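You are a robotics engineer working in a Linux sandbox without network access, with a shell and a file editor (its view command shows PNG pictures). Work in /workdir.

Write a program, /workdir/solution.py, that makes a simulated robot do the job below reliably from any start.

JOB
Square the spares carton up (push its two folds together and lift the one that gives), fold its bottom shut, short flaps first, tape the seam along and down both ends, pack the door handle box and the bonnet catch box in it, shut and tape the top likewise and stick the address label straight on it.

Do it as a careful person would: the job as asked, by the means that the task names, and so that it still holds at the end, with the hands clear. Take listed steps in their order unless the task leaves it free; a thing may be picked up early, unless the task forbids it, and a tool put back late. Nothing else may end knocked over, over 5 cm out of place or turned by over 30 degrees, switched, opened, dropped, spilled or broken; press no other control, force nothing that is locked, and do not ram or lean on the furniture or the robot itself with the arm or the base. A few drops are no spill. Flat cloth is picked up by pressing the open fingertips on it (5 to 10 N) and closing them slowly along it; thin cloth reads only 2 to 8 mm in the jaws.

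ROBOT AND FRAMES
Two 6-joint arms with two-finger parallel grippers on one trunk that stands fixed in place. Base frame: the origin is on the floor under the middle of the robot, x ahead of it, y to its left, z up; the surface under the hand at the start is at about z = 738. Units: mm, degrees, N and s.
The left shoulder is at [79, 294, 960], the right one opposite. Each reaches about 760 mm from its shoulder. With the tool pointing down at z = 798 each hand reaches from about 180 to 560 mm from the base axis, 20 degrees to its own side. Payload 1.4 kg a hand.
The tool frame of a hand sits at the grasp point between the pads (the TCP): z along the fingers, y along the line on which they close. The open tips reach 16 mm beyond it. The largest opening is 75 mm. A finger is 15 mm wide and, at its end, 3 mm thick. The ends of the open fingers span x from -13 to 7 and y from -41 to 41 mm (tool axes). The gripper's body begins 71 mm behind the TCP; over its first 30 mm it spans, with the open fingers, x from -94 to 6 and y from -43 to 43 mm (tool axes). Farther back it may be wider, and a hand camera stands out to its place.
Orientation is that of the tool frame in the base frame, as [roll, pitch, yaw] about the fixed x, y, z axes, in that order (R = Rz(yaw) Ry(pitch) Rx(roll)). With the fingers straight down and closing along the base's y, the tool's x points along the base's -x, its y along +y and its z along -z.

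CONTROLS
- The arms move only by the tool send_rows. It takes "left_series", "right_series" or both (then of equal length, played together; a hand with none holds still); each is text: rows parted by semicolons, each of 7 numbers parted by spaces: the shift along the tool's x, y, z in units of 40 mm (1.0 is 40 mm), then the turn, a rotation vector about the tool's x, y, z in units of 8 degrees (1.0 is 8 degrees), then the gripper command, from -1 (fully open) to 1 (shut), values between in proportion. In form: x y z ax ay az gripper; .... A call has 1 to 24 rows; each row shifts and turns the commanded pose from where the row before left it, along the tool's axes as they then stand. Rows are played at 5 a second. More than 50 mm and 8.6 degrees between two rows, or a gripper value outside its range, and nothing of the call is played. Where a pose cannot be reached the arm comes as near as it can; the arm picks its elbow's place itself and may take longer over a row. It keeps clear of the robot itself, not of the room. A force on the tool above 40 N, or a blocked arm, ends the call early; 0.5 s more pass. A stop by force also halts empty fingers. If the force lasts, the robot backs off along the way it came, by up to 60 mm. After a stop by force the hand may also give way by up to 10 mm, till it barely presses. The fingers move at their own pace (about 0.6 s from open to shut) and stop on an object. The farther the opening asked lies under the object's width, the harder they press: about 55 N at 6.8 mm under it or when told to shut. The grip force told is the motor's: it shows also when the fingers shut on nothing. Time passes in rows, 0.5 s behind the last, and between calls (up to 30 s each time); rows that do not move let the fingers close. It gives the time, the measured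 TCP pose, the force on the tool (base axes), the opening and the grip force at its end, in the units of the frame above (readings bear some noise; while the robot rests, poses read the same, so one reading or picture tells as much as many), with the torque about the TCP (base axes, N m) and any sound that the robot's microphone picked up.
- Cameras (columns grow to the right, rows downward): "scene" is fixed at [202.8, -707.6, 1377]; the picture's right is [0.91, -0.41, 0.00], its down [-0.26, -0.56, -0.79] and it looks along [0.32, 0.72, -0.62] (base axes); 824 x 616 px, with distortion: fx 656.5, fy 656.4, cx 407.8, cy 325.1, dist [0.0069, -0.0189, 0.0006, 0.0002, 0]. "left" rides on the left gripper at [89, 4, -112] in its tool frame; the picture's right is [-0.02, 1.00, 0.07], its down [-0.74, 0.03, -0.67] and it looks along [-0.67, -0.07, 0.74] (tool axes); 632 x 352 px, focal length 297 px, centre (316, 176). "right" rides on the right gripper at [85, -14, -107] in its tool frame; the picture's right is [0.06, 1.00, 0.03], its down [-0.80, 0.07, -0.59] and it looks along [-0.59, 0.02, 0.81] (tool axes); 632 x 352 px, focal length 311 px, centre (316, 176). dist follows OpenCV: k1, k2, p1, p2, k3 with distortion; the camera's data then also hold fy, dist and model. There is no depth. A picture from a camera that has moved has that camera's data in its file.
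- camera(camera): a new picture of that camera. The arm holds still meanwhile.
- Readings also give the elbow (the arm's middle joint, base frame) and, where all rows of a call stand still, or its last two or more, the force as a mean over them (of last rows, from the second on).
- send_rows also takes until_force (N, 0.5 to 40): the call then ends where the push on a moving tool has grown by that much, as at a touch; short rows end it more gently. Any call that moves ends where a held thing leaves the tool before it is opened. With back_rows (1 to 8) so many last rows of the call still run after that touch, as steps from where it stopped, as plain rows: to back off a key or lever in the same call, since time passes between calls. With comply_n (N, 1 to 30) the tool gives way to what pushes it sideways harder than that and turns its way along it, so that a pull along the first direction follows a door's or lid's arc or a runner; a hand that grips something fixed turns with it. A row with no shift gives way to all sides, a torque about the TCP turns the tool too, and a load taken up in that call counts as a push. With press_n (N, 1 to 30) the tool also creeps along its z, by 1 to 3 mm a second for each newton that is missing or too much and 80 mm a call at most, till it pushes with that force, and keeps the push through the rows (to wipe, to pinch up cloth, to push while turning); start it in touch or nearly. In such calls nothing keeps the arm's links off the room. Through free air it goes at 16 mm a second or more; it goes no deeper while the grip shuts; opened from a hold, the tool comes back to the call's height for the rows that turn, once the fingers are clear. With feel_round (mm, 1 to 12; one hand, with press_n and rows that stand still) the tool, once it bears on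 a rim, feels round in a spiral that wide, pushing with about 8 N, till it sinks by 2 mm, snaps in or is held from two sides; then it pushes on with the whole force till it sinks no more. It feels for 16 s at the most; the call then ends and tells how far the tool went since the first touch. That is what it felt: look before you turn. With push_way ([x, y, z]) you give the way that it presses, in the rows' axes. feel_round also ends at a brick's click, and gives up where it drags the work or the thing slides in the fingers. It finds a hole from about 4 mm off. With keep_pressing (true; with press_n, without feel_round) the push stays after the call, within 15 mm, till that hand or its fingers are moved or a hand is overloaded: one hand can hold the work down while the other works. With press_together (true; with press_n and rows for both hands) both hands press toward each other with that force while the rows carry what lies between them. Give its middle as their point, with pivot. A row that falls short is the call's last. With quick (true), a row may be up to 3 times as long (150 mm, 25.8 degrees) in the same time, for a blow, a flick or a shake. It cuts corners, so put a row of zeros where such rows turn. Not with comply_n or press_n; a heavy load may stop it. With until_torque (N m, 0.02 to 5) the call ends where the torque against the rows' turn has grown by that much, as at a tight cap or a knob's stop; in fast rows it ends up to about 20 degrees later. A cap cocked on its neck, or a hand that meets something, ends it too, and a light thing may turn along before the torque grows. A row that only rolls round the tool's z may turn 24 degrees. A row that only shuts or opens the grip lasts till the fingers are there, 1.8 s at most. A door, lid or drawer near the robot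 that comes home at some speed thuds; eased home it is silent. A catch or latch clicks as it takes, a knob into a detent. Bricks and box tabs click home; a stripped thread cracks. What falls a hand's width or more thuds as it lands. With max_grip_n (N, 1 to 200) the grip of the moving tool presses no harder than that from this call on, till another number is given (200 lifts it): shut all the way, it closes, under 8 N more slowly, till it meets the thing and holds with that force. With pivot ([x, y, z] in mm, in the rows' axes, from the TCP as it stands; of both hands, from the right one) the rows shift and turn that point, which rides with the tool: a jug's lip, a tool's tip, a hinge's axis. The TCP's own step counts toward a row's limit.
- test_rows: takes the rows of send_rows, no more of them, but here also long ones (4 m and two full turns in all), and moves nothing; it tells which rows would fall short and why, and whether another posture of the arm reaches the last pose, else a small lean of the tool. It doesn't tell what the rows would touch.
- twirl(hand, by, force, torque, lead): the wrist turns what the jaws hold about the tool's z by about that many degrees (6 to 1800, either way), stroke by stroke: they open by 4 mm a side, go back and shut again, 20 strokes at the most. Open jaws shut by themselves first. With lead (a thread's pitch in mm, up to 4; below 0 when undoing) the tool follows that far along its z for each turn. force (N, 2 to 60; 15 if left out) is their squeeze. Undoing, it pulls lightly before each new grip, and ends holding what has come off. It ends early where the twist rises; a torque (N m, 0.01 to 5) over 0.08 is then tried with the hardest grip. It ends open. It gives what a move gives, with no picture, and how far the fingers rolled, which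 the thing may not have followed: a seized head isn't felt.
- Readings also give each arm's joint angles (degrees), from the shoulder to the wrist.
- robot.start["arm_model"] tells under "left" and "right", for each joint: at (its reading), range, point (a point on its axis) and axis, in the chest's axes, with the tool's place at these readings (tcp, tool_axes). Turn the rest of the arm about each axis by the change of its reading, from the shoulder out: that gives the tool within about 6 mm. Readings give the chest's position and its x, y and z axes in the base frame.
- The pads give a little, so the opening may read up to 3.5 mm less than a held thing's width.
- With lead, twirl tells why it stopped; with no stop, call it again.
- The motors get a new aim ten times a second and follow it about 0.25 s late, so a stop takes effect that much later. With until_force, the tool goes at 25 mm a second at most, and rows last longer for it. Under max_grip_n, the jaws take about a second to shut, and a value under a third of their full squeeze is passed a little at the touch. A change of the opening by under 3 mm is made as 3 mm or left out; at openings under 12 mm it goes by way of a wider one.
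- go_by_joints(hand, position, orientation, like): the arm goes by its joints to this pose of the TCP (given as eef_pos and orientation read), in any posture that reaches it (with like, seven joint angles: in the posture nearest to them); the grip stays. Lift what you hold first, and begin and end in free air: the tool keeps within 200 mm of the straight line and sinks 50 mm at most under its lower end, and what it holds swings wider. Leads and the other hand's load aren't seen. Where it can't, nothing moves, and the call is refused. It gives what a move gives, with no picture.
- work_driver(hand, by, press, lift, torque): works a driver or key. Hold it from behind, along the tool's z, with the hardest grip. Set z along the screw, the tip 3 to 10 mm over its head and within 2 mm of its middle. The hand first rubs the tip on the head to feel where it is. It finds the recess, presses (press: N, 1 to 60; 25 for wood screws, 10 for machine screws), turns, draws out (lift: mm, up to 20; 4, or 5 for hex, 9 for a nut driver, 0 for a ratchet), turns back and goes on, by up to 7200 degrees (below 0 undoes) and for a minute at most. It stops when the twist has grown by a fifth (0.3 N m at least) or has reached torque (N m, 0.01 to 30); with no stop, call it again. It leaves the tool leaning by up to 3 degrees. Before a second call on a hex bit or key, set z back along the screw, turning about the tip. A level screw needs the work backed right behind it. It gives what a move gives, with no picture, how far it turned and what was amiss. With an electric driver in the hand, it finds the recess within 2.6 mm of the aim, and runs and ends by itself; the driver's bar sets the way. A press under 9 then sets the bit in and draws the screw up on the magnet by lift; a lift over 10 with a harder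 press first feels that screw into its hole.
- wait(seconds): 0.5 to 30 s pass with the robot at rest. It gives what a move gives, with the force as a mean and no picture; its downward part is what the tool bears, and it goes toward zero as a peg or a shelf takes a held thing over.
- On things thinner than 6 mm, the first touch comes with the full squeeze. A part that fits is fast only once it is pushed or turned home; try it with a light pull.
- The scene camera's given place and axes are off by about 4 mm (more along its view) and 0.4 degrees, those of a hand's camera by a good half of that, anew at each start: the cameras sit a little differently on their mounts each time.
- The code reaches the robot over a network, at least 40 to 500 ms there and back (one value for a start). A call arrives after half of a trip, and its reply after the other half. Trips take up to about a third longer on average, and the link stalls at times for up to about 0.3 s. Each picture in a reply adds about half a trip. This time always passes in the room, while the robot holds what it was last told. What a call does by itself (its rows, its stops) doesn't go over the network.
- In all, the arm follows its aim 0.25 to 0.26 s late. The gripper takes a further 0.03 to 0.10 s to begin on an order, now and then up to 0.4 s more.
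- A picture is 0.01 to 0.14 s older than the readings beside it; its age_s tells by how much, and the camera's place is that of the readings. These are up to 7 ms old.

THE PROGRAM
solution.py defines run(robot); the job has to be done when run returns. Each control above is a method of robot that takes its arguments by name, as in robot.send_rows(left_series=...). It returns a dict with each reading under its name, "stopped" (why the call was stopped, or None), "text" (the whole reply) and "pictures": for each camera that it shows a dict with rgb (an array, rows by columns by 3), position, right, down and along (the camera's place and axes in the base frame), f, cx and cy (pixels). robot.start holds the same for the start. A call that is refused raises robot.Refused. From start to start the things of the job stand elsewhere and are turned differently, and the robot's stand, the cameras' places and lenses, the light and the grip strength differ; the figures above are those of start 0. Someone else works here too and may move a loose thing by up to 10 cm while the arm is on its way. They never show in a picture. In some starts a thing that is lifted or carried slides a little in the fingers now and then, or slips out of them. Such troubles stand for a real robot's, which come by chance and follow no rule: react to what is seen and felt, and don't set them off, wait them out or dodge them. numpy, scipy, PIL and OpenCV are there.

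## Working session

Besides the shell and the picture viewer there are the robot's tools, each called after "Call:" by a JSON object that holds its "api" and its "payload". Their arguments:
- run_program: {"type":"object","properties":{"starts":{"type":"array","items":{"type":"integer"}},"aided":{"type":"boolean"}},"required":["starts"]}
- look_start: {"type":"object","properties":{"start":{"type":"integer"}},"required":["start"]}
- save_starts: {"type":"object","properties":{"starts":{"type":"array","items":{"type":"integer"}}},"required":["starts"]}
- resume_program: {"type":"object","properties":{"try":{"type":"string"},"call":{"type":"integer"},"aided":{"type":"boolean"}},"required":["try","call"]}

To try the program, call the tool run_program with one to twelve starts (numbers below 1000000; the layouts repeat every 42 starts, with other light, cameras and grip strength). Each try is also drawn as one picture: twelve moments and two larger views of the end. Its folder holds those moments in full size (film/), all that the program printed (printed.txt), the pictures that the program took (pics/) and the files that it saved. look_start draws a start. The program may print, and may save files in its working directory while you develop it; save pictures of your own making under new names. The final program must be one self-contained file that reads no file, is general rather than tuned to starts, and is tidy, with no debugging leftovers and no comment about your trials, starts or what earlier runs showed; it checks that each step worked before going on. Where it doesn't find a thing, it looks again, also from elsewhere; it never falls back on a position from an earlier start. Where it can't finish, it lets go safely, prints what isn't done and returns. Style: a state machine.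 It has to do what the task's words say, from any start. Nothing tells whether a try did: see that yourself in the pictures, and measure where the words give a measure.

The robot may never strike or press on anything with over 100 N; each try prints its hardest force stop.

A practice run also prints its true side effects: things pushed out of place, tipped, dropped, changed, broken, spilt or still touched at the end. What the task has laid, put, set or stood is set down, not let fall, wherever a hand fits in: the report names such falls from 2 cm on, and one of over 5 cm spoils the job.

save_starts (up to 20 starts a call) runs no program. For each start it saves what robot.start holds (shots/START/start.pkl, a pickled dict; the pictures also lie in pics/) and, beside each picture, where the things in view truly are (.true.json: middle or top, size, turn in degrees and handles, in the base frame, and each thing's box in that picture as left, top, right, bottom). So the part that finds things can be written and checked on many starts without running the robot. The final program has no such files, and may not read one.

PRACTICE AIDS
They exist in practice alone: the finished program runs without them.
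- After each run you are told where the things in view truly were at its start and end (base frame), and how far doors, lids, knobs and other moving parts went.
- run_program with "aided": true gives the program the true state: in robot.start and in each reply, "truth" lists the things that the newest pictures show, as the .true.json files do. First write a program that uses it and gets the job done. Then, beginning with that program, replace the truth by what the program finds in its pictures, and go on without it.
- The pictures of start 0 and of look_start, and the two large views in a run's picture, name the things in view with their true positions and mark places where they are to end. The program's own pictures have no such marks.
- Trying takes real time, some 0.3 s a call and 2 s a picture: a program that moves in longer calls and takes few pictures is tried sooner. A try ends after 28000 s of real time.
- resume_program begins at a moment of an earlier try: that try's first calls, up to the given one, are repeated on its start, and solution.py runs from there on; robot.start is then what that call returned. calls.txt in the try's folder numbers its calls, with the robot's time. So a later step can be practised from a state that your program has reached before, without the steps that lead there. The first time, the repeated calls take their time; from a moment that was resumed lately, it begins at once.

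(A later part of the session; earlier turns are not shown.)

```bash
cd /workdir && cat src/ways.py
```

```text
# ---------------------------------------------------------------- ways of the hands
# Edges have frames like the flaps' hinges: x along the edge, y outward, z up.

EITHER = (1, -1)
OUTWARD = {"left": -1, "right": 1}          # each hand's end of the carton, along its x


def stance(side, tilt, lean=0, twist=0):
    """A hand over an edge: its camera toward side * x, tilted outward, leaning toward x."""
    return rot(Z, twist) @ rot(X, -tilt) @ rot(Y, lean) @ axes(-Z, side * X)


def touch(frame, turn, point, push=NO_PUSH):
    """The station with the fingertips at a point; turn, point and push are given in the frame."""
    return frame @ tip_at(vec(*point), turn), frame[:3, :3] @ vec(*push)


def reaching(hand, point, pitch, roll):
    """A hand over a point, its fingers pitched away from its shoulder."""
    return rot(Z, heading(point - BASE[hand])) @ rot(Y, -pitch) @ TOOL_DOWN @ rot(Z, roll)


def dragging_way(hand, points, press, pitch, roll):
    """Presses the fingertips on the first point, draws them along the others and lifts them."""
    def at(point, up=0, push=NO_PUSH):
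        return tip_at(point + Z * up, reaching(hand, points[0], pitch, roll)), press * push

    drawn = [at(b, 0, 0.45 * unit(b - a + 1e-6) - Z) for a, b in itertools.pairwise(points)]
    return [at(points[0], 35), at(points[0]), at(points[0], 0, -Z), *drawn, at(points[-1]), at(points[-1], 35)]


DRAGGING = ((-10, 0, 10, 20, 30, 40, 50, 60, 68), (0, 45, -45))


def squaring_way(carton, hand, side, tilt, twist):
    """The left fingertips stand on the bench as a stop. The right ones push the carton against
    them, and lead its right fold up and over."""
    flat, out = carton.skew < 20, OUTWARD[hand] * X
    base = carton.frame @ pose(-(75 * cos(carton.skew) + 10) * X)
    turn = rot(Z, -90 * OUTWARD[hand]) @ stance(side, tilt, twist=twist)
    foot = vec(-103, 0, 5)

    def at(angle, squeeze, down=0):
        fold = vec(105 + 150 * cos(angle), 0, 6 + 150 * sin(angle))
        push = unit(fold - foot) * squeeze
        if hand == "left":
            return foot, push - np.interp(angle, (20, 45), (5, 1.5)) * Z
        return fold, -push - down * Z

    first, down = at(carton.skew - 1, 0, 2 * flat)
    landing = first if hand == "left" else first + 28 * out
    way = [(landing + 40 * Z,), (landing + 2 * Z,), (landing, down), (first, down),
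           at(carton.skew - 1, 8 * flat, 3 * flat)]
    for angle, *push in ((6, 8), (9, 16), (20, 16), (30, 11), (45, 6), (60, 4), (75, 3), (90, 3),
                         (100, 2, 1), (110, 1, 2), (112, 0, 3)):
        way.append(at(angle, *push) if angle > carton.skew else way[-1])
    if hand == "left":
        way += [(foot + vec(-30, 0, 15),)] + [(foot + vec(-120, 0, 110),)] * 7
    else:
        way += [at(angle, 0, down) for angle, down in
                ((112, 3), (112, 3), (125, 3), (140, 3), (125, 2), (110, 1), (100, 0))]
        way.append((way[-1][0] + vec(80, 0, 30),))
    return [touch(base, turn, *station) for station in way]


SQUARING = (EITHER, (39, 48, 54), range(-30, 31, 15))
OVERFOLDED = 20                             # so many stations of that way lead to the farthest fold


def flap_grip(x, side, lean, fold=0, depth=50):
    """A hand that holds a flap by its faces, in the frame of the hinge."""
    return pose(R=rot(X, fold)) @ pose((x, CARD / 2, depth), stance(side, 0, lean))


def standing_way(carton, goal, side, lean, turn):
    """The lying tube is taken by its upper bottom flap and stood on its top flaps."""
    hinge, upright = carton.walls()["back"][0], goal @ level(0, 0, carton.waist, turn)
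    enter = carton.hinge("back") @ pose(flap_grip(-15, side, lean, -8)[:3, 3], stance(side, 25, lean))
    way = [shifted(blend(carton.tube, upright, t), goal[:3, :3] @ (0, -near, up)) @ hinge
           @ flap_grip(-15, side, lean, -bend)
           for t, near, up, bend in ((0, 0, 0, 25), (.15, 0, 25, 25), (.3, 0, 42, 25), (.5, 8, 52, 15),
                                     (.75, 16, 50, 11), (1, 24, 34, 7), (1, 16, 12, 4), (1, 0, 0, 0))]
    out = way[-1] @ pose(-55 * Z)
    return [enter @ pose(-60 * Z), enter, *way, out, shifted(out @ pose(-30 * Z), 12 * Z)]


STANDING = (EITHER, (-50, -42, -35, -27, -20), (0, 12))


def clamp(hand, frame, turn, across, height, gap=0, squeeze=0):
    """The station of a hand's tips on its end wall of a carton that stands in the frame."""
    end = OUTWARD[hand]
    return touch(frame, rot(Z, -90 * end) @ turn, (end * (111 + gap), across, height),
                 (-end * squeeze, 0, 0.04 * squeeze))


CLAMPING = (EITHER, (35, 45), (-35, -25, -15, 15, 25, 35))


def sliding_way(carton, goal, hand, *option):
    at = partial(clamp, hand, turn=stance(*option), across=0, height=carton.middle[2] - carton.z + 20)
    return [at(carton.frame, gap=25), at(carton.frame), at(carton.frame, squeeze=7),
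            at(goal, squeeze=7), at(goal), at(goal, gap=25)]


SLIDING = (EITHER, (22, 35, 45), (-45, -35, -25, -15, 15, 25, 35, 45))


def turning_way(carton, hand, *option):
    """Lifted by two points below its middle, the carton swings over; it is rolled on to its base."""
    path = [(-18, 91, 25), (-18, 91)] + [(across, height, 0, 9) for across, height in (
        (-18, 91), (-8, 105), (-8, 118), (-18, 128), (-28, 140), (-45, 143), (-45, 128), (-20, 124),
        (10, 112), (40, 96), (50, 88))] + [(50, 88), (50, 88, 30)]
    return [clamp(hand, carton.frame, stance(*option), *station) for station in path]


def flap_push(angle, rest, force):
    """The push, in the hinge's frame, that bends a flap from its rest to an angle."""
    return -force * np.clip((angle - rest + 4) / 24, 0, 1) * rot(X, min(angle, 130)) @ Y


def folding_way(carton, hand, side, tilt, lean):
    """The jaws come down over an upright short flap, or else beside its wall. The outer finger
    pushes the flap far into the carton; then the hand goes back, and down beside the wall."""
    def beside(*places):
        return [touch(hinge, stance(side, tilt, lean), (36 * side, *place)) for place in places]

    hinge, rest, askew = carton.hinge(hand), getattr(carton, hand), tilt * (hand == "left")
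    held = hinge @ flap_grip(36 * side, side, lean, -askew, 62)
    inward = -0.7 * askew * hinge[:3, 1]
    way = [shifted(held, inward + 52 * Z), shifted(held, inward), held]
    if rest > UPRIGHT:
        way = beside((40, 90), (40, -18), (24, -18))
    for a, force in ((-8, 0), (20, 5), (35, 5), (50, 5), (70, 5), (90, 5), (115, 5), (135, 5), (148, 6),
                     (120, 3), (90, 0), (50, 0), (10, 0)):
        point = rot(X, a) @ (36 * side, 5, 56) - rot(X, -tilt) @ Y * FOLDING_OPENING / 2
        way.append(touch(hinge, stance(side, tilt, np.interp(a, (0, 90), (lean, 3 * side))), point,
                         flap_push(a, rest, force)))
    return way + beside((40, 50), (40, -18), (24, -18))


FOLDING = (EITHER, (16, 21), (0, 12, -12, 24, -24))
FOLDING_OPENING, UPRIGHT = 36, 20


def creasing_way(hinge, rest, backs, side, lean):
    """One hand pushes a long flap in, while the other backs the opposite wall."""
    path = [((0, 30, 55),)] + [(rot(X, a) @ (0, 7, 55), flap_push(a, rest, 9.5 if a == 90 else 6.5))
                               for a in (0, 20, 35, 50, 62, 75, 90)]
    path += [((0, -50, 30),), ((0, -30, 55),), ((0, 30, 55),)]
    if backs:
        path = [((0, max(point[1], 7), -15),) for point, *_ in path]
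    return [touch(hinge, stance(side, 35, lean), *station) for station in path]


CREASING = (EITHER, range(-30, 31, 5))


def tucking_way(hinge, lean):
    """The far long flap is taken by its end and bent in over the short flaps."""
    way = [hinge @ flap_grip(-82, -1, lean, fold, 56) for fold in (0, 20, 40, 62, 35)]
    return ([way[0] @ pose(-55 * Z), way[0]] + [(T, -3 * Z) for T in way[1:4]]
            + [way[4], way[4] @ pose(-60 * Z)])


def pinning_way(hinge, tilt):
    """The open fingers hold both short flaps down."""
    return [touch(hinge, rot(X, tilt) @ axes(-Z, -Y), (6, -102, up), -Z * down)
            for up, down in ((105, 0), (30, 0), (-5, 3))]


TUCKING, PINNING = [(-60, -52, -68)], [(18, 24)]


def box_grip(box, side, pitch):
    """A hand that holds a box across its width, near its top, in the box's frame."""
    return pose(Z * (box.size[2] - 7), rot(Z, 90 - 90 * side) @ rot(Y, -pitch) @ TOOL_DOWN)


def packing_way(carton, box, first, end, pitch, lean):
    """A box goes down the middle of the carton and then aside, the hand leaning clear of the
    wall: the first box to the far side, the second to the near one."""
    def at(x, y, z, pitch, lean):
        return carton.frame @ pose((end * x, y, z + box.size[2] + 1), rot(X, lean)
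                                   @ rot(Z, 90 - 90 * end) @ rot(Y, -pitch) @ TOOL_DOWN)

    aside, last = (63 - box.girth / 2, 19) if first else (box.girth / 2 - 53, -9)
    return [at(-10, 0, 212, pitch, lean), at(-10, 0, 150, 0.7 * pitch, 0.7 * lean),
            at(-6, 0, 95, 3 + 0.3 * pitch, 0.3 * lean), at(10, 0.25 * aside, 62, 8, 0.3 * last),
            at(12, 0.75 * aside, 33, 6, 0.7 * last), at(12, aside, 0.42 * abs(last), 6, last)]


PACKING = (EITHER, (0, 16, 32), (-15, 0, 15, 25))


def gun_grip(side, pitch, roll=0):
    """A hand on the gun's handle, in the gun's frame; with side -1 its camera faces the nose."""
    return pose((-64, -17, 26), rot(X, roll) @ rot(Y, -pitch) @ TOOL_DOWN @ rot(Z, 90 - 90 * side))


TAPING_GRIP = gun_grip(-1, 24)
GUN_GRIPS = np.array([gun_grip(side, pitch, roll) for roll in (0, 10, -10, 18, -18, 26, -26)
                      for pitch in (24, 12, 0, 36, 48) for side in EITHER])


def taping_way(top, grip, path):
    """Stations for the roller: along the seam, height, the handle's slope, and the push."""
    way = []
    for along, up, slope, push in path:
        turn = axes(-Y, X * cos(slope) - Z * sin(slope))
        inward = -Z if up > 10 else -np.sign(along) * top[:3, 0]
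        way.append((top @ pose(vec(along, 0, up) - turn @ Gun.point, turn) @ grip, push * inward))
    return way


TAPE_APPROACH = [(150, 70, 75, 0), (150, -20, 84, 0), (135, -51, 87, 0)]
TAPE_UP = [(121, -51, 87, 2), (121, -51, 87, 5), (121, -35, 87, 5), (121, -18, 87, 4.5),
           (121, -6, 86, 2.5), (119, 7, 84, 1), (107, 17, 84, 0.2), (100, 12.5, 85, 2),
           (94, 12.5, 85, 7), *[(along, 12.5, 85, 9) for along in (82, 64, 46, 28)]]
TAPE_ALONG = [(28 - 19 * i, 12.5, 85 - 7.5 * i, 9 - i / 3) for i in range(7)]
TAPE_DOWN = [(-95, 12.5, 39, 4), (-104, 12.5, 39, 1.5), (-117, 10.5, 39, 0.2), (-122, -8, 39, 1),
             (-121, -14, 39, 3.5), *[(-121, up, 39, 5) for up in (-27, -39, -51)]]
TAPE_CUT = [(-121, -52, 52, 5), (-123, -53, 61, 5), (-126, -54, 70, 5)]
TAPE_LEAVE = [(-150, -57, 60, 0), (-156, -20, 52, 0)]


def shutting_way(top, lean):
    """The open fingers press both long flaps down near the left end."""
    return [touch(top, rot(Y, -lean) @ TOOL_DOWN, (along, 0, up), -Z * down) for along, up, down in (
        (-65, 100, 0), (-65, 45, 0), (-65, 35, 8), (-65, 15, 14), (-65, 0, 16), (-70, 10, 0),
        (-90, 50, 0))]


SHUTTING = [(40, 34, 28)]


def pressing_way(top, point, force, bearing, tilt, roll):
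    """Shut fingers come down on a point of the top."""
    turn = stance(1, tilt, twist=bearing) @ rot(Z, roll)
    return [touch(top, turn, (*point, up), -Z * down) for up, down in ((28, 0), (3, 0), (3, force))]


PRESSING = (range(0, 360, 15), (25, 40, 55, 65), range(0, 360, 45))


def steadying_way(top, *option):
    return pressing_way(top, (-15, 45), 15, *option)


def label_grip(side, pitch, slant):
    """A hand that holds the label by its free end, in a frame there with y along the label."""
    return pose((0, 2, 0), rot(Z, slant) @ rot(X, -pitch) @ axes(Y, side * X))


def peeling_way(feeder, grip):
    """The tips pass over and under the label's free end; shut, they draw it back and up."""
    at = feeder.frame @ pose(feeder.label_end) @ grip
    back, raised = -unit(at[:3, 2] * (1, 1, 0)), -TIP[2] * at[2, 2] * Z
    return ([shifted(at, out * back + part * raised) for out, part in ((36, 2), (28, 1), (2, 1), (0, .5))]
            + [shifted(at, up * Z - out * feeder.frame[:3, 1])
               for out, up in ((10, 8), (30, 18), (50, 40), (70, 90))])


PEELING = (EITHER, (14, 18, 22, 28, 34), range(-30, 31, 10))


def labelling_way(top, side, slant):
    """The hanging label is lowered on to the far long flap, and the hand is drawn off its end."""
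    at = top @ level(-56, 36, 0, -90) @ label_grip(side, 22, 1.06 * slant)
    return [shifted(at, up * Z) for up in (100, 62, 13)] + [shifted(at, 16 * Z - 40 * top[:3, 0])]


def moves_of(work, carton):
    """The hand, the way and its options for each move of a piece of work on the standing carton."""
    back, front = carton.hinge("back"), carton.hinge("front")
    moves = {"short": [(hand, partial(folding_way, carton, hand), FOLDING) for hand in HANDS],
             "long": [("left", partial(tucking_way, back), TUCKING), ("right", partial(pinning_way, back), PINNING)]
             + [(hand, partial(creasing_way, hinge, 0, backs), CREASING)
                for hand, hinge in zip(HANDS, (back, front)) for backs in (False, True)],
             "tape": [("left", partial(shutting_way, carton.top), SHUTTING),
                      ("right", partial(taping_way, carton.top, TAPING_GRIP, TAPE_APPROACH + TAPE_ALONG + TAPE_DOWN + TAPE_CUT), ())],
             "turn": [(hand, partial(turning_way, carton, hand), CLAMPING) for hand in HANDS]}
    return moves[work] + [(hand, partial(sliding_way, carton, carton.frame, hand), CLAMPING) for hand in HANDS]
```

```bash
cd /workdir && cat src/things.py
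```

```text
# ---------------------------------------------------------------- the things of the job
# A thing is drawn as a list of parts, each the corners of a convex solid and its colour. It
# is found by changing its values till that drawing fits the pictures best.

CUBE = np.array(list(itertools.product((-1, 1), repeat=3)))


def slab(low, high):
    return np.where(CUBE < 0, vec(*low), vec(*high))


def drum(x, y, radius, low, high):
    return np.array([(x + radius * cos(a), y + radius * sin(a), z)
                     for a in range(0, 360, 15) for z in (low, high)])


def patch(low, high):
    """Points that cover a rectangle just above the bench."""
    return np.mgrid[low[0]:high[0]:9j, low[1]:high[1]:7j, 20:21].reshape(3, -1).T


class Thing:
    """Something that stands on the bench; its frame lies on the bench top."""

    name, size = "", (0, 0, 0)
    sure = 0.5                              # the likeness from which it counts as found
    weight, squeeze = 0, 200                # N
    stand_off = 140                         # from how far aside it is looked at
    balance = point = vec(0, 0, 20)         # its centre of gravity, and where it bears on the work

    def __init__(self):
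        self.x, self.y, self.z, self.yaw = 450.0, -200.0, 740.0, 0.0

    @property
    def frame(self):
        return level(self.x, self.y, self.z, self.yaw)

    @property
    def middle(self):
        return apply(self.frame, Z * self.size[2] / 2)

    def put(self, frame):
        self.x, self.y, self.z, self.yaw = *frame[:3, 3], heading(frame[:3, 0])

    def bounds(self):
        """Opposite corners of the blocks that hold the thing, in its frame."""
        x, y, z = self.size
        return [((-x / 2, -y / 2, 0), (x / 2, y / 2, z))]

    def blocks(self):
        return [block(self.frame, *corners) for corners in self.bounds()]

    def outline(self):
        return np.vstack([patch(*corners) for corners in self.bounds()])

    def balls(self):
        """Balls that fill the thing, in its frame."""
        x, y, z = self.size
        return np.array([(a, 0, z / 2, 0.55 * y) for a in np.linspace(0.4 * y - x / 2, x / 2 - 0.4 * y, 4)])

    def parts(self):
        raise NotImplementedError

    def sketch(self):
        """The parts by which it is told from above."""
        return self.parts()

    def support(self, views):
        """The sum of what the pictures show under the drawing, and the area of it in view."""
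        frame = self.frame
        parts = [(apply(frame, corners), colour) for corners, colour in self.parts()]
        colours = sorted({colour for _, colour in parts})
        total = area = 0
        for view in views:
            pixels = [view.pixels(corners) for corners, _ in parts]
            low, high = [np.clip(end, 0, view.free.shape[::-1]).astype(int)
                         for end in (np.vstack(pixels).min(0), np.vstack(pixels).max(0) + 2)]
            if np.any(high <= low) or min(view.depths(c).min() for c, _ in parts) < 10:
                continue
            window = np.s_[low[1]:high[1], low[0]:high[0]]
            drawing = np.zeros((high - low)[::-1], np.uint8)
            for corners, (_, colour) in zip(pixels, parts):
                paint(drawing, corners - low, colours.index(colour) + 1)
            for number, colour in enumerate(colours, 1):
                total += view.shows(colour, window)[drawing == number].sum() / 100
            area += np.count_nonzero(drawing * view.free[window])
        return total, area

    def likeness(self, views):
        total, area = self.support(views)
        return total / (area + 100)

    def clearest(self, views, count=10):
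        return sorted(views, key=lambda view: -self.support([view])[0])[:count]

    def refine(self, views, **steps):
        """Fits the named values, beginning with steps of the given sizes."""
        def misfit(values):
            vars(self).update(zip(steps, values * sizes))
            return -self.support(views)[0]

        sizes = vec(*steps.values())
        values = np.array([getattr(self, name) for name in steps]) / sizes
        for scale in (1, -0.6, 0.3):
            simplex = values + scale * np.eye(len(steps) + 1)[:, 1:]
            values = minimize(misfit, values, method="Nelder-Mead", options={
                "initial_simplex": simplex, "xatol": 0.03, "fatol": np.inf}).x
        misfit(values)

    def fit(self, views):
        self.refine(views, x=6, y=6, yaw=4)

    def follow(self, views, bench, reach, others):
        """Finds the thing at or within reach of its last place, and tells whether it is sure."""
        here, elsewhere = copy.copy(self), copy.copy(self)
        here.fit(views)
        if here.likeness(views) < 0.85:
            elsewhere.search(views, reach, others)
            elsewhere.put(bench.at(elsewhere.x, elsewhere.y, elsewhere.yaw))
            elsewhere.fit(views)
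            if elsewhere.support(views)[0] > 1.05 * max(here.support(views)[0], 0):
                here = elsewhere
        found = here.likeness(here.clearest(views, 2)) > self.sure
        if found:
            vars(self).update(vars(here))
        return found

    def search(self, views, reach, others=()):
        """Tries every place within reach of the last one, and every turn, in a view from above."""
        grid = np.moveaxis(np.mgrid[-reach:reach:5.0, -reach:reach:5.0, :1][..., 0], 0, -1)
        grid += self.frame[:3, 3]
        parts, charts = self.sketch(), []
        for corners, colour in parts:
            points = grid + Z * corners[:, 2].max()
            charts.append(sum(view.sample(view.shows(colour), points) / 100 for view in views)
                          / (0.3 + sum(view.sample(view.free, points) for view in views)))
        taken = gaps_to_blocks((grid + Z * 15, 8), others) < 0
        best = -np.inf
        for yaw in range(0, 360, 6):
            drawing, score = np.zeros((101, 101), np.uint8), -9.0 * taken
            for number, (corners, _) in enumerate(parts, 1):
                paint(drawing, (corners @ rot(Z, yaw).T)[:, 1::-1] / 5 + 50, number)
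            for number, chart in enumerate(charts, 1):
                part = np.float32(drawing == number)
                rim = cv2.dilate(part, np.ones((7, 7))) - part
                score += cv2.filter2D(chart, -1, part / part.sum() - 0.7 * rim / rim.sum(),
                                      borderType=cv2.BORDER_CONSTANT)
            if score.max() > best:
                best = score.max()
                self.put(level(*grid.reshape(-1, 3)[score.argmax()], yaw))


class SmallBox(Thing):
    """A coloured box with a white band along its top."""

    sure, weight, squeeze = 0.15, 1.5, 20

    def __init__(self, name, colour, length, proportions):
        super().__init__()
        self.name, self.colour, self.length, self.proportions = name, colour, length, proportions

    @property
    def size(self):
        return self.length * vec(1, *self.proportions)

    @property
    def girth(self):
        return self.size[1]

    def parts(self):
        return [(slab((-.5, -.5, 0), (.5, .5, 1)) * self.size, "some " + self.colour),
                (slab((-.48, -.42, 1), (.48, -.02, 1)) * self.size, "any")]

    def search(self, views, reach, others=()):
        def merit(frame):
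            self.put(frame)
            return self.support(views)[0]

        super().search(views, reach, others)
        self.put(max([self.frame @ level(x, y, 0, yaw) for x in (-15, 0, 15)
                      for y in range(-49, 50, 7) for yaw in (0, 180)], key=merit))


class Feeder(Thing):
    """The feeder with the label, whose free end points along -y."""

    name, size, sure = "address label", (120, 118, 75), 0.35
    label_end, loaded = vec(0, -83, 75), True

    def blocks(self):
        return super().blocks() + [block(self.frame, (-38, -83, 0), (38, 0, 75))] * self.loaded

    def parts(self):
        return [(slab((-59, -51, 0), (59, 58, 73)), "dark"),
                (slab((-38, -83, 75), (38, 31, 75)), "pale")]


class Label(Thing):
    """The address label where it lies on the carton."""

    name = "label"

    def parts(self):
        return [(slab((-65, -42, 0), (65, 42, 0)), "card"), (slab((-57, -38, 0), (57, 38, 0)), "no card")]


class Leaflet(Thing):
    """A printed board that leans back; it is found from the places of spots on it."""

    name, size = "leaflet", (420, 193, 265)
    board = pose((0, -96, 0), rot(X, 60))

    def __init__(self, spots, bench):
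        super().__init__()
        heights = spots[:, 2] - np.c_[spots[:, :2], np.ones(len(spots))] @ bench.plane
        raised = (heights > 25) & (heights < 280) & (gaps_to_blocks((spots, 15), bench.beyond()) > 0)
        spots, heights, most = spots[raised], heights[raised], 0
        for yaw in range(-180, 0):
            along, depth, _ = (spots @ rot(Z, yaw)).T
            depth = depth - heights * cos(60) / sin(60) + 96
            agree = np.abs(depth - depth[:, None]) < 6
            if agree.sum(1).max(initial=0) > most:
                on = agree[agree.sum(1).argmax()]
                middle = np.percentile(along[on], (1, 99)).mean() + 6, depth[on].mean(), 0
                self.put(bench.at(*(rot(Z, yaw) @ middle)[:2], yaw))
                most = on.sum()
        if most < 30:
            raise Trouble("the leaflet was not found")

    def parts(self):
        return [(apply(self.board, slab((-210, 0, 0), (210, 305, 0))), "pale")]

    def blocks(self):
        return [block(self.frame @ self.board, (-215, 0, -20), (215, 310, 5)),
                block(self.frame, (-215, -80, 0), (215, 100, 40))]


class Gun(Thing):
    """The tape gun on its side: x runs along the handle to the nose, the roll lies toward y."""

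    name, size, sure = "tape gun", (307, 125, 58), 0.25
    weight, balance, point, girth = 4.5, vec(10, 0, 29), vec(141, -50, 29), 22
    stand_off = 30

    def parts(self):
        return [(slab((-153, -27, 18), (-33, -7, 42)), "bluish"), (drum(26, 7, 54, 5, 53), "card"),
                (drum(26, 7, 38, 54, 54), "any"), (drum(26, 7, 36, 54, 54), "bluish")]

    def bounds(self):
        return [((-154, -28, 0), (0, -6, 44)), ((-30, -48, 0), (82, 62, 58)), ((82, -63, 0), (154, 20, 58))]

    def balls(self):
        return np.array([(26 + 30 * cos(a), 7 + 30 * sin(a), 29, 30) for a in range(0, 360, 60)]
                        + [(141, -50, 15, 15), (141, -50, 43, 15), (110, -15, 29, 29)]
                        + [(x, -17, 29, 17) for x in (-60, -100, -140)])


class HeldGun(Gun):
    """The gun in a hand; it may have slid along its handle, or swung between the pads."""

    def __init__(self, tool, grip):
        super().__init__()
        self.tool, self.first_grip, self.slid, self.swung = tool, grip, 0.0, 0.0

    @property
    def grip(self):
        return pose(self.slid * X) @ self.first_grip @ pose(R=rot(Y, self.swung))

    @property
    def frame(self):
        return self.tool @ inv(self.grip)

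    def parts(self):
        return [(slab((100, -50, -5), (175, -50, 63)), "no tape"),
                (np.vstack([drum(141, -50, 10, 5, 53), drum(110, -40, 12, 5, 53)]), "some tape")]

    def sight(self, view):
        """Fits both values to a view along the seam, and tells whether the roller was seen."""
        def merit(name, value):
            setattr(self, name, value)
            return self.support([view])[0]

        for _ in range(2):
            self.swung = max(np.arange(-20, 20, 0.3), key=partial(merit, "swung"))
            self.slid = max(np.arange(-35, 35.0), key=partial(merit, "slid"))
        return self.support([view])[0] > 100


SIDES = ("right", "back", "left", "front")
CARD, FLAP = 3.4, 76.5


class Carton(Thing):
    """A tube of 210 by 150 mm inside, with x along its length. Lying, its top points along y.
    Standing, each side names the angle by which its upper flap is folded in."""

    name, sure = "carton", 0.7

    def __init__(self):
        super().__init__()
        self.lying, self.skew, self.lower = True, 2.0, 0
        self.right = self.back = self.left = self.front = 0.0

    @classmethod
    def standing(cls, frame, lower):
        carton = cls()
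        carton.lying, carton.skew, carton.lower = False, 90.0, lower
        carton.put(frame)
        return carton

    @property
    def tube(self):
        """The frame in the middle of the tube, with z toward the end that is worked on."""
        if self.lying:
            return self.frame @ pose(Z * (CARD + 75 * sin(self.skew)), rot(X, 90))
        return self.frame @ pose(Z * self.waist)

    @property
    def waist(self):
        """The height of its middle when it stands: on its bottom, or on its open flaps."""
        return 54.5 if self.lower else 127

    @property
    def middle(self):
        return self.tube[:3, 3]

    @property
    def top(self):
        return self.tube @ pose(54 * Z)

    def walls(self):
        """For each side, in the tube's frame: the hinge of its flap (x along it, y outward,
        z up), half its length and half its height."""
        across, out = vec(cos(self.skew), sin(self.skew), 0), vec(sin(self.skew), -cos(self.skew), 0)
        places = [(105 * X, out, 75, 46.7), (75 * across, Y, 105, 50.6)]
        places += [(-middle, -outward, *sizes) for middle, outward, *sizes in places]
        return {side: (level(*middle[:2], height, heading(outward) - 90), length, height)
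                for side, (middle, outward, length, height) in zip(SIDES, places)}

    def hinge(self, side):
        return self.tube @ self.walls()[side][0]

    def panels(self, tube):
        """The blocks of the upper flap, the wall and the lower flap of each side."""
        panels = []
        for side, (hinge, length, height) in self.walls().items():
            hinge, flap = tube @ hinge, ((2.5 - length, 0, 0), (length - 2.5, CARD, FLAP))
            under = pose(-2 * height * Z, rot(Y, 180) @ rot(X, self.lower))
            panels += [block(hinge @ pose(R=rot(X, getattr(self, side))), *flap),
                       block(hinge, (-length, 0, -2 * height), (length, CARD, 0)),
                       block(hinge @ under, *flap)]
        return panels

    def blocks(self):
        return self.panels(self.tube)

    def parts(self):
        return [(apply(frame, CUBE * half), "card")
                for frame, half in self.panels(inv(self.frame) @ self.tube)]

    def sketch(self):
        if self.skew < 20:
            return [(slab((-180, -126, 0), (180, 126, 10)), "card"),
                    (slab((25, -6, 12), (125, 20, 12)), "ink")]
        return [(slab((-108, -78, 0), (108, 78, 100)), "card")]

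    def edge_support(self, views, side):
        """How well the pictures show the edges of a flap where other panels do not hide them."""
        panels = self.blocks()
        frame, half = panels.pop(3 * SIDES.index(side))
        ends = [((-1, 1), (1, 1), 16), ((-1, -.4), (-1, 1), 5), ((1, -.4), (1, 1), 5)]
        rim = [np.linspace((a[0], y, a[1]), (b[0], y, b[1]), n) for a, b, n in ends for y in (-1, 1)]
        points = apply(frame, np.vstack(rim) * half)
        along = np.vstack([np.gradient(line, axis=0) for line in rim]) @ frame[:3, :3].T
        frames, halves = np.array([inv(f) for f, _ in panels]), np.array([[h] for _, h in panels])
        total = 0
        for view in views:
            start = apply(frames, points)
            sight = apply(frames, view.place[None, :3, 3]) - start + 1e-9
            near, far = np.sort([(-halves - start) / sight, (halves - start) / sight], 0)
            hidden = np.any(np.maximum(near.max(-1), 0.01) < far.min(-1), 0)
            x, y = unit(view.pixels(points + along) - view.pixels(points) + 1e-9).T
            across, down = view.sample(view.slopes, points[None])[0].T
            edge = np.clip((np.abs(across * y - down * x) - np.abs(across * x + down * y)) / 0.07, 0, 1)
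            total += (edge - 0.25) @ (view.sample(view.free, points[None])[0] * ~hidden)
        return total

    def read_flaps(self, views):
        """Fits the flaps one by one, once from where they are taken to be and once from upright."""
        def merit(side, angle):
            setattr(self, side, angle)
            return self.support(views)[0] / 60 + self.edge_support(views, side)

        readings = []
        for _ in range(2):
            for side in SIDES:
                setattr(self, side, max(np.arange(-18.0, 115, 3), key=partial(merit, side)))
            edges = sum(self.edge_support(views, side) for side in SIDES)
            readings.append((self.support(views)[0] / 60 + edges, [getattr(self, side) for side in SIDES]))
            self.set_flaps(0.0, self.lower)
        vars(self).update(zip(SIDES, max(readings)[1]))

    def set_flaps(self, upper, lower):
        vars(self).update(dict.fromkeys(SIDES, upper), lower=lower)

    def contains(self, thing):
        return np.all(np.abs(apply(inv(self.frame), thing.middle)[:2]) < (105, 75))

    def tape_contrast(self, views):
        """Down the left end, along the top and down the right end: by how much the colour of the
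        seam differs from that of the card on both sides; NaN where no picture shows it."""
        faces = [(pose((-109, 0, -26), rot(Y, -90)), 16), (np.eye(4), 96), (pose((109, 0, -26), rot(Y, 90)), 16)]
        contrasts = []
        for face, half in faces:
            face, contrast = self.top @ face, vec(np.nan)
            grid = apply(face, [[(x, y + dy, 0) for y in (-43, 0, 43) for dy in range(-9, 10, 3)]
                                for x in range(-half, half + 1, 8)])
            for view in views:
                if unit(view.place[:3, 3] - face[:3, 3]) @ face[:3, 2] > 0.3:
                    strips = np.log(view.sample(view.rgb, grid).reshape(-1, 3, 7, 3).mean(2) + 8)
                    strips[view.sample(view.free, grid).reshape(-1, 3, 7).min(2) < 0.99] = np.nan
                    contrast = np.fmax(contrast, np.fmin(*np.linalg.norm(np.diff(strips, axis=1), axis=2).T))
            contrasts.append(contrast)
        return contrasts

    def open_to(self, skew):
        """Opens the lying tube about its lower wall."""
        self.put(self.frame @ pose(75 * (cos(skew) - cos(self.skew)) * X))
        self.skew = skew

    def search(self, views, reach, others=()):
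        yaw = self.yaw
        super().search(views, reach, others)
        if self.skew >= 20:
            self.yaw = yaw

    def fit(self, views):
        def merit(skew):
            self.open_to(skew)
            return self.support(views)[0]

        if self.lying:
            self.open_to(max((2.0, 30.0, 55.0, 85.0), key=merit))
        self.refine(views, x=15, y=15, yaw=6)
        if self.skew >= 20:
            for _ in range(2):
                self.read_flaps(views)
                self.refine(views, x=5, y=5, yaw=3, skew=4)
        if self.lying and not 20 <= self.skew < 150:
            self.skew = 2.0
            self.set_flaps(0.0, self.lower)
            self.refine(views, x=5, y=5, yaw=3)


class Bench:
    """The bench of 1100 by 800 mm. Its frame lies at the front corner by the side wall, with x
    toward the back wall."""

    def __init__(self, views, z):
        self.plane = vec(0, 0, z)
        grid = np.moveaxis(np.mgrid[-1400:1400:4.0, -1400:1400:4.0, z:z + 0.5][..., 0], 0, -1)
        total, count = 0, 1
        for view in views:
            seen = cv2.erode(view.sample(view.free, grid), np.ones((3, 3)))[..., None] > 0.99
            shade = view.sample(np.log(view.rgb.mean(2) + 18), grid)
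            total, count = total + seen * np.dstack(np.gradient(shade)), count + seen
        best = -np.inf
        for yaw in range(-65, 30):
            turn = cv2.getRotationMatrix2D((350, 350), -yaw, 1)
            inward, sideways = np.moveaxis(
                cv2.warpAffine(total / count, turn, (700, 700)) @ rot(Z, yaw)[:2, :2], -1, 0)
            front, back = [np.cumsum(np.clip((sign * inward - 2 * abs(sideways)) / 0.1, 0, 1), 1)
                           for sign in (1, -1)]
            side = np.cumsum(np.clip((abs(sideways) - 2 * abs(inward)) / 0.05, 0, 1), 0)
            front, back, side = [cv2.dilate(edge, np.ones((3, 3))) + edge for edge in (
                front[:, 275:] - front[:, :-275], back[:, 275:] - back[:, :-275],
                side[200:] - side[:-200])]
            score = front[:-200] + back[200:] + side[:, 275:] + side[:, :-275]
            if score.max() > best:
                best, (i, j) = score.max(), np.unravel_index(score.argmax(), score.shape)
                self.frame = level(*rot(Z, yaw) @ grid[i, j + 275], yaw)

    def level_with(self, things):
        """Lays the top through the feet of some things."""
        feet = np.array([thing.frame[:3, 3] for thing in things])
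        spread = feet - feet.mean(0)
        slope = np.linalg.solve(spread[:, :2].T @ spread[:, :2] + 150 ** 2 * np.eye(2),
                                spread[:, :2].T @ spread[:, 2])
        self.plane = np.r_[slope, feet.mean(0) @ np.r_[-slope, 1]]

    def at(self, x, y, yaw=0):
        return level(x, y, self.plane @ (x, y, 1), yaw)

    def places(self, xs, ys, yaws):
        return np.array([self.at(*place) for place in itertools.product(xs, ys, yaws)])

    def beyond(self):
        """Blocks that fill the room around the top."""
        return [block(self.frame, (x - 2000, y - 2000, -500), (x + 2000, y + 2000, 500))
                for x, y in ((-2000, 0), (2800, 0), (0, 2000), (0, -3100))]

    def blocks(self):
        top = pose(Z * self.plane[2], axes(np.r_[-self.plane[:2], 1], X))
        return [block(top, (-500, -1500, -700), (1500, 1500, 0)),
                block(self.frame, (60, -10, -700), (900, 200, 1500)),
                block(self.frame, (790, -2000, -700), (1000, 200, 1500))]
```

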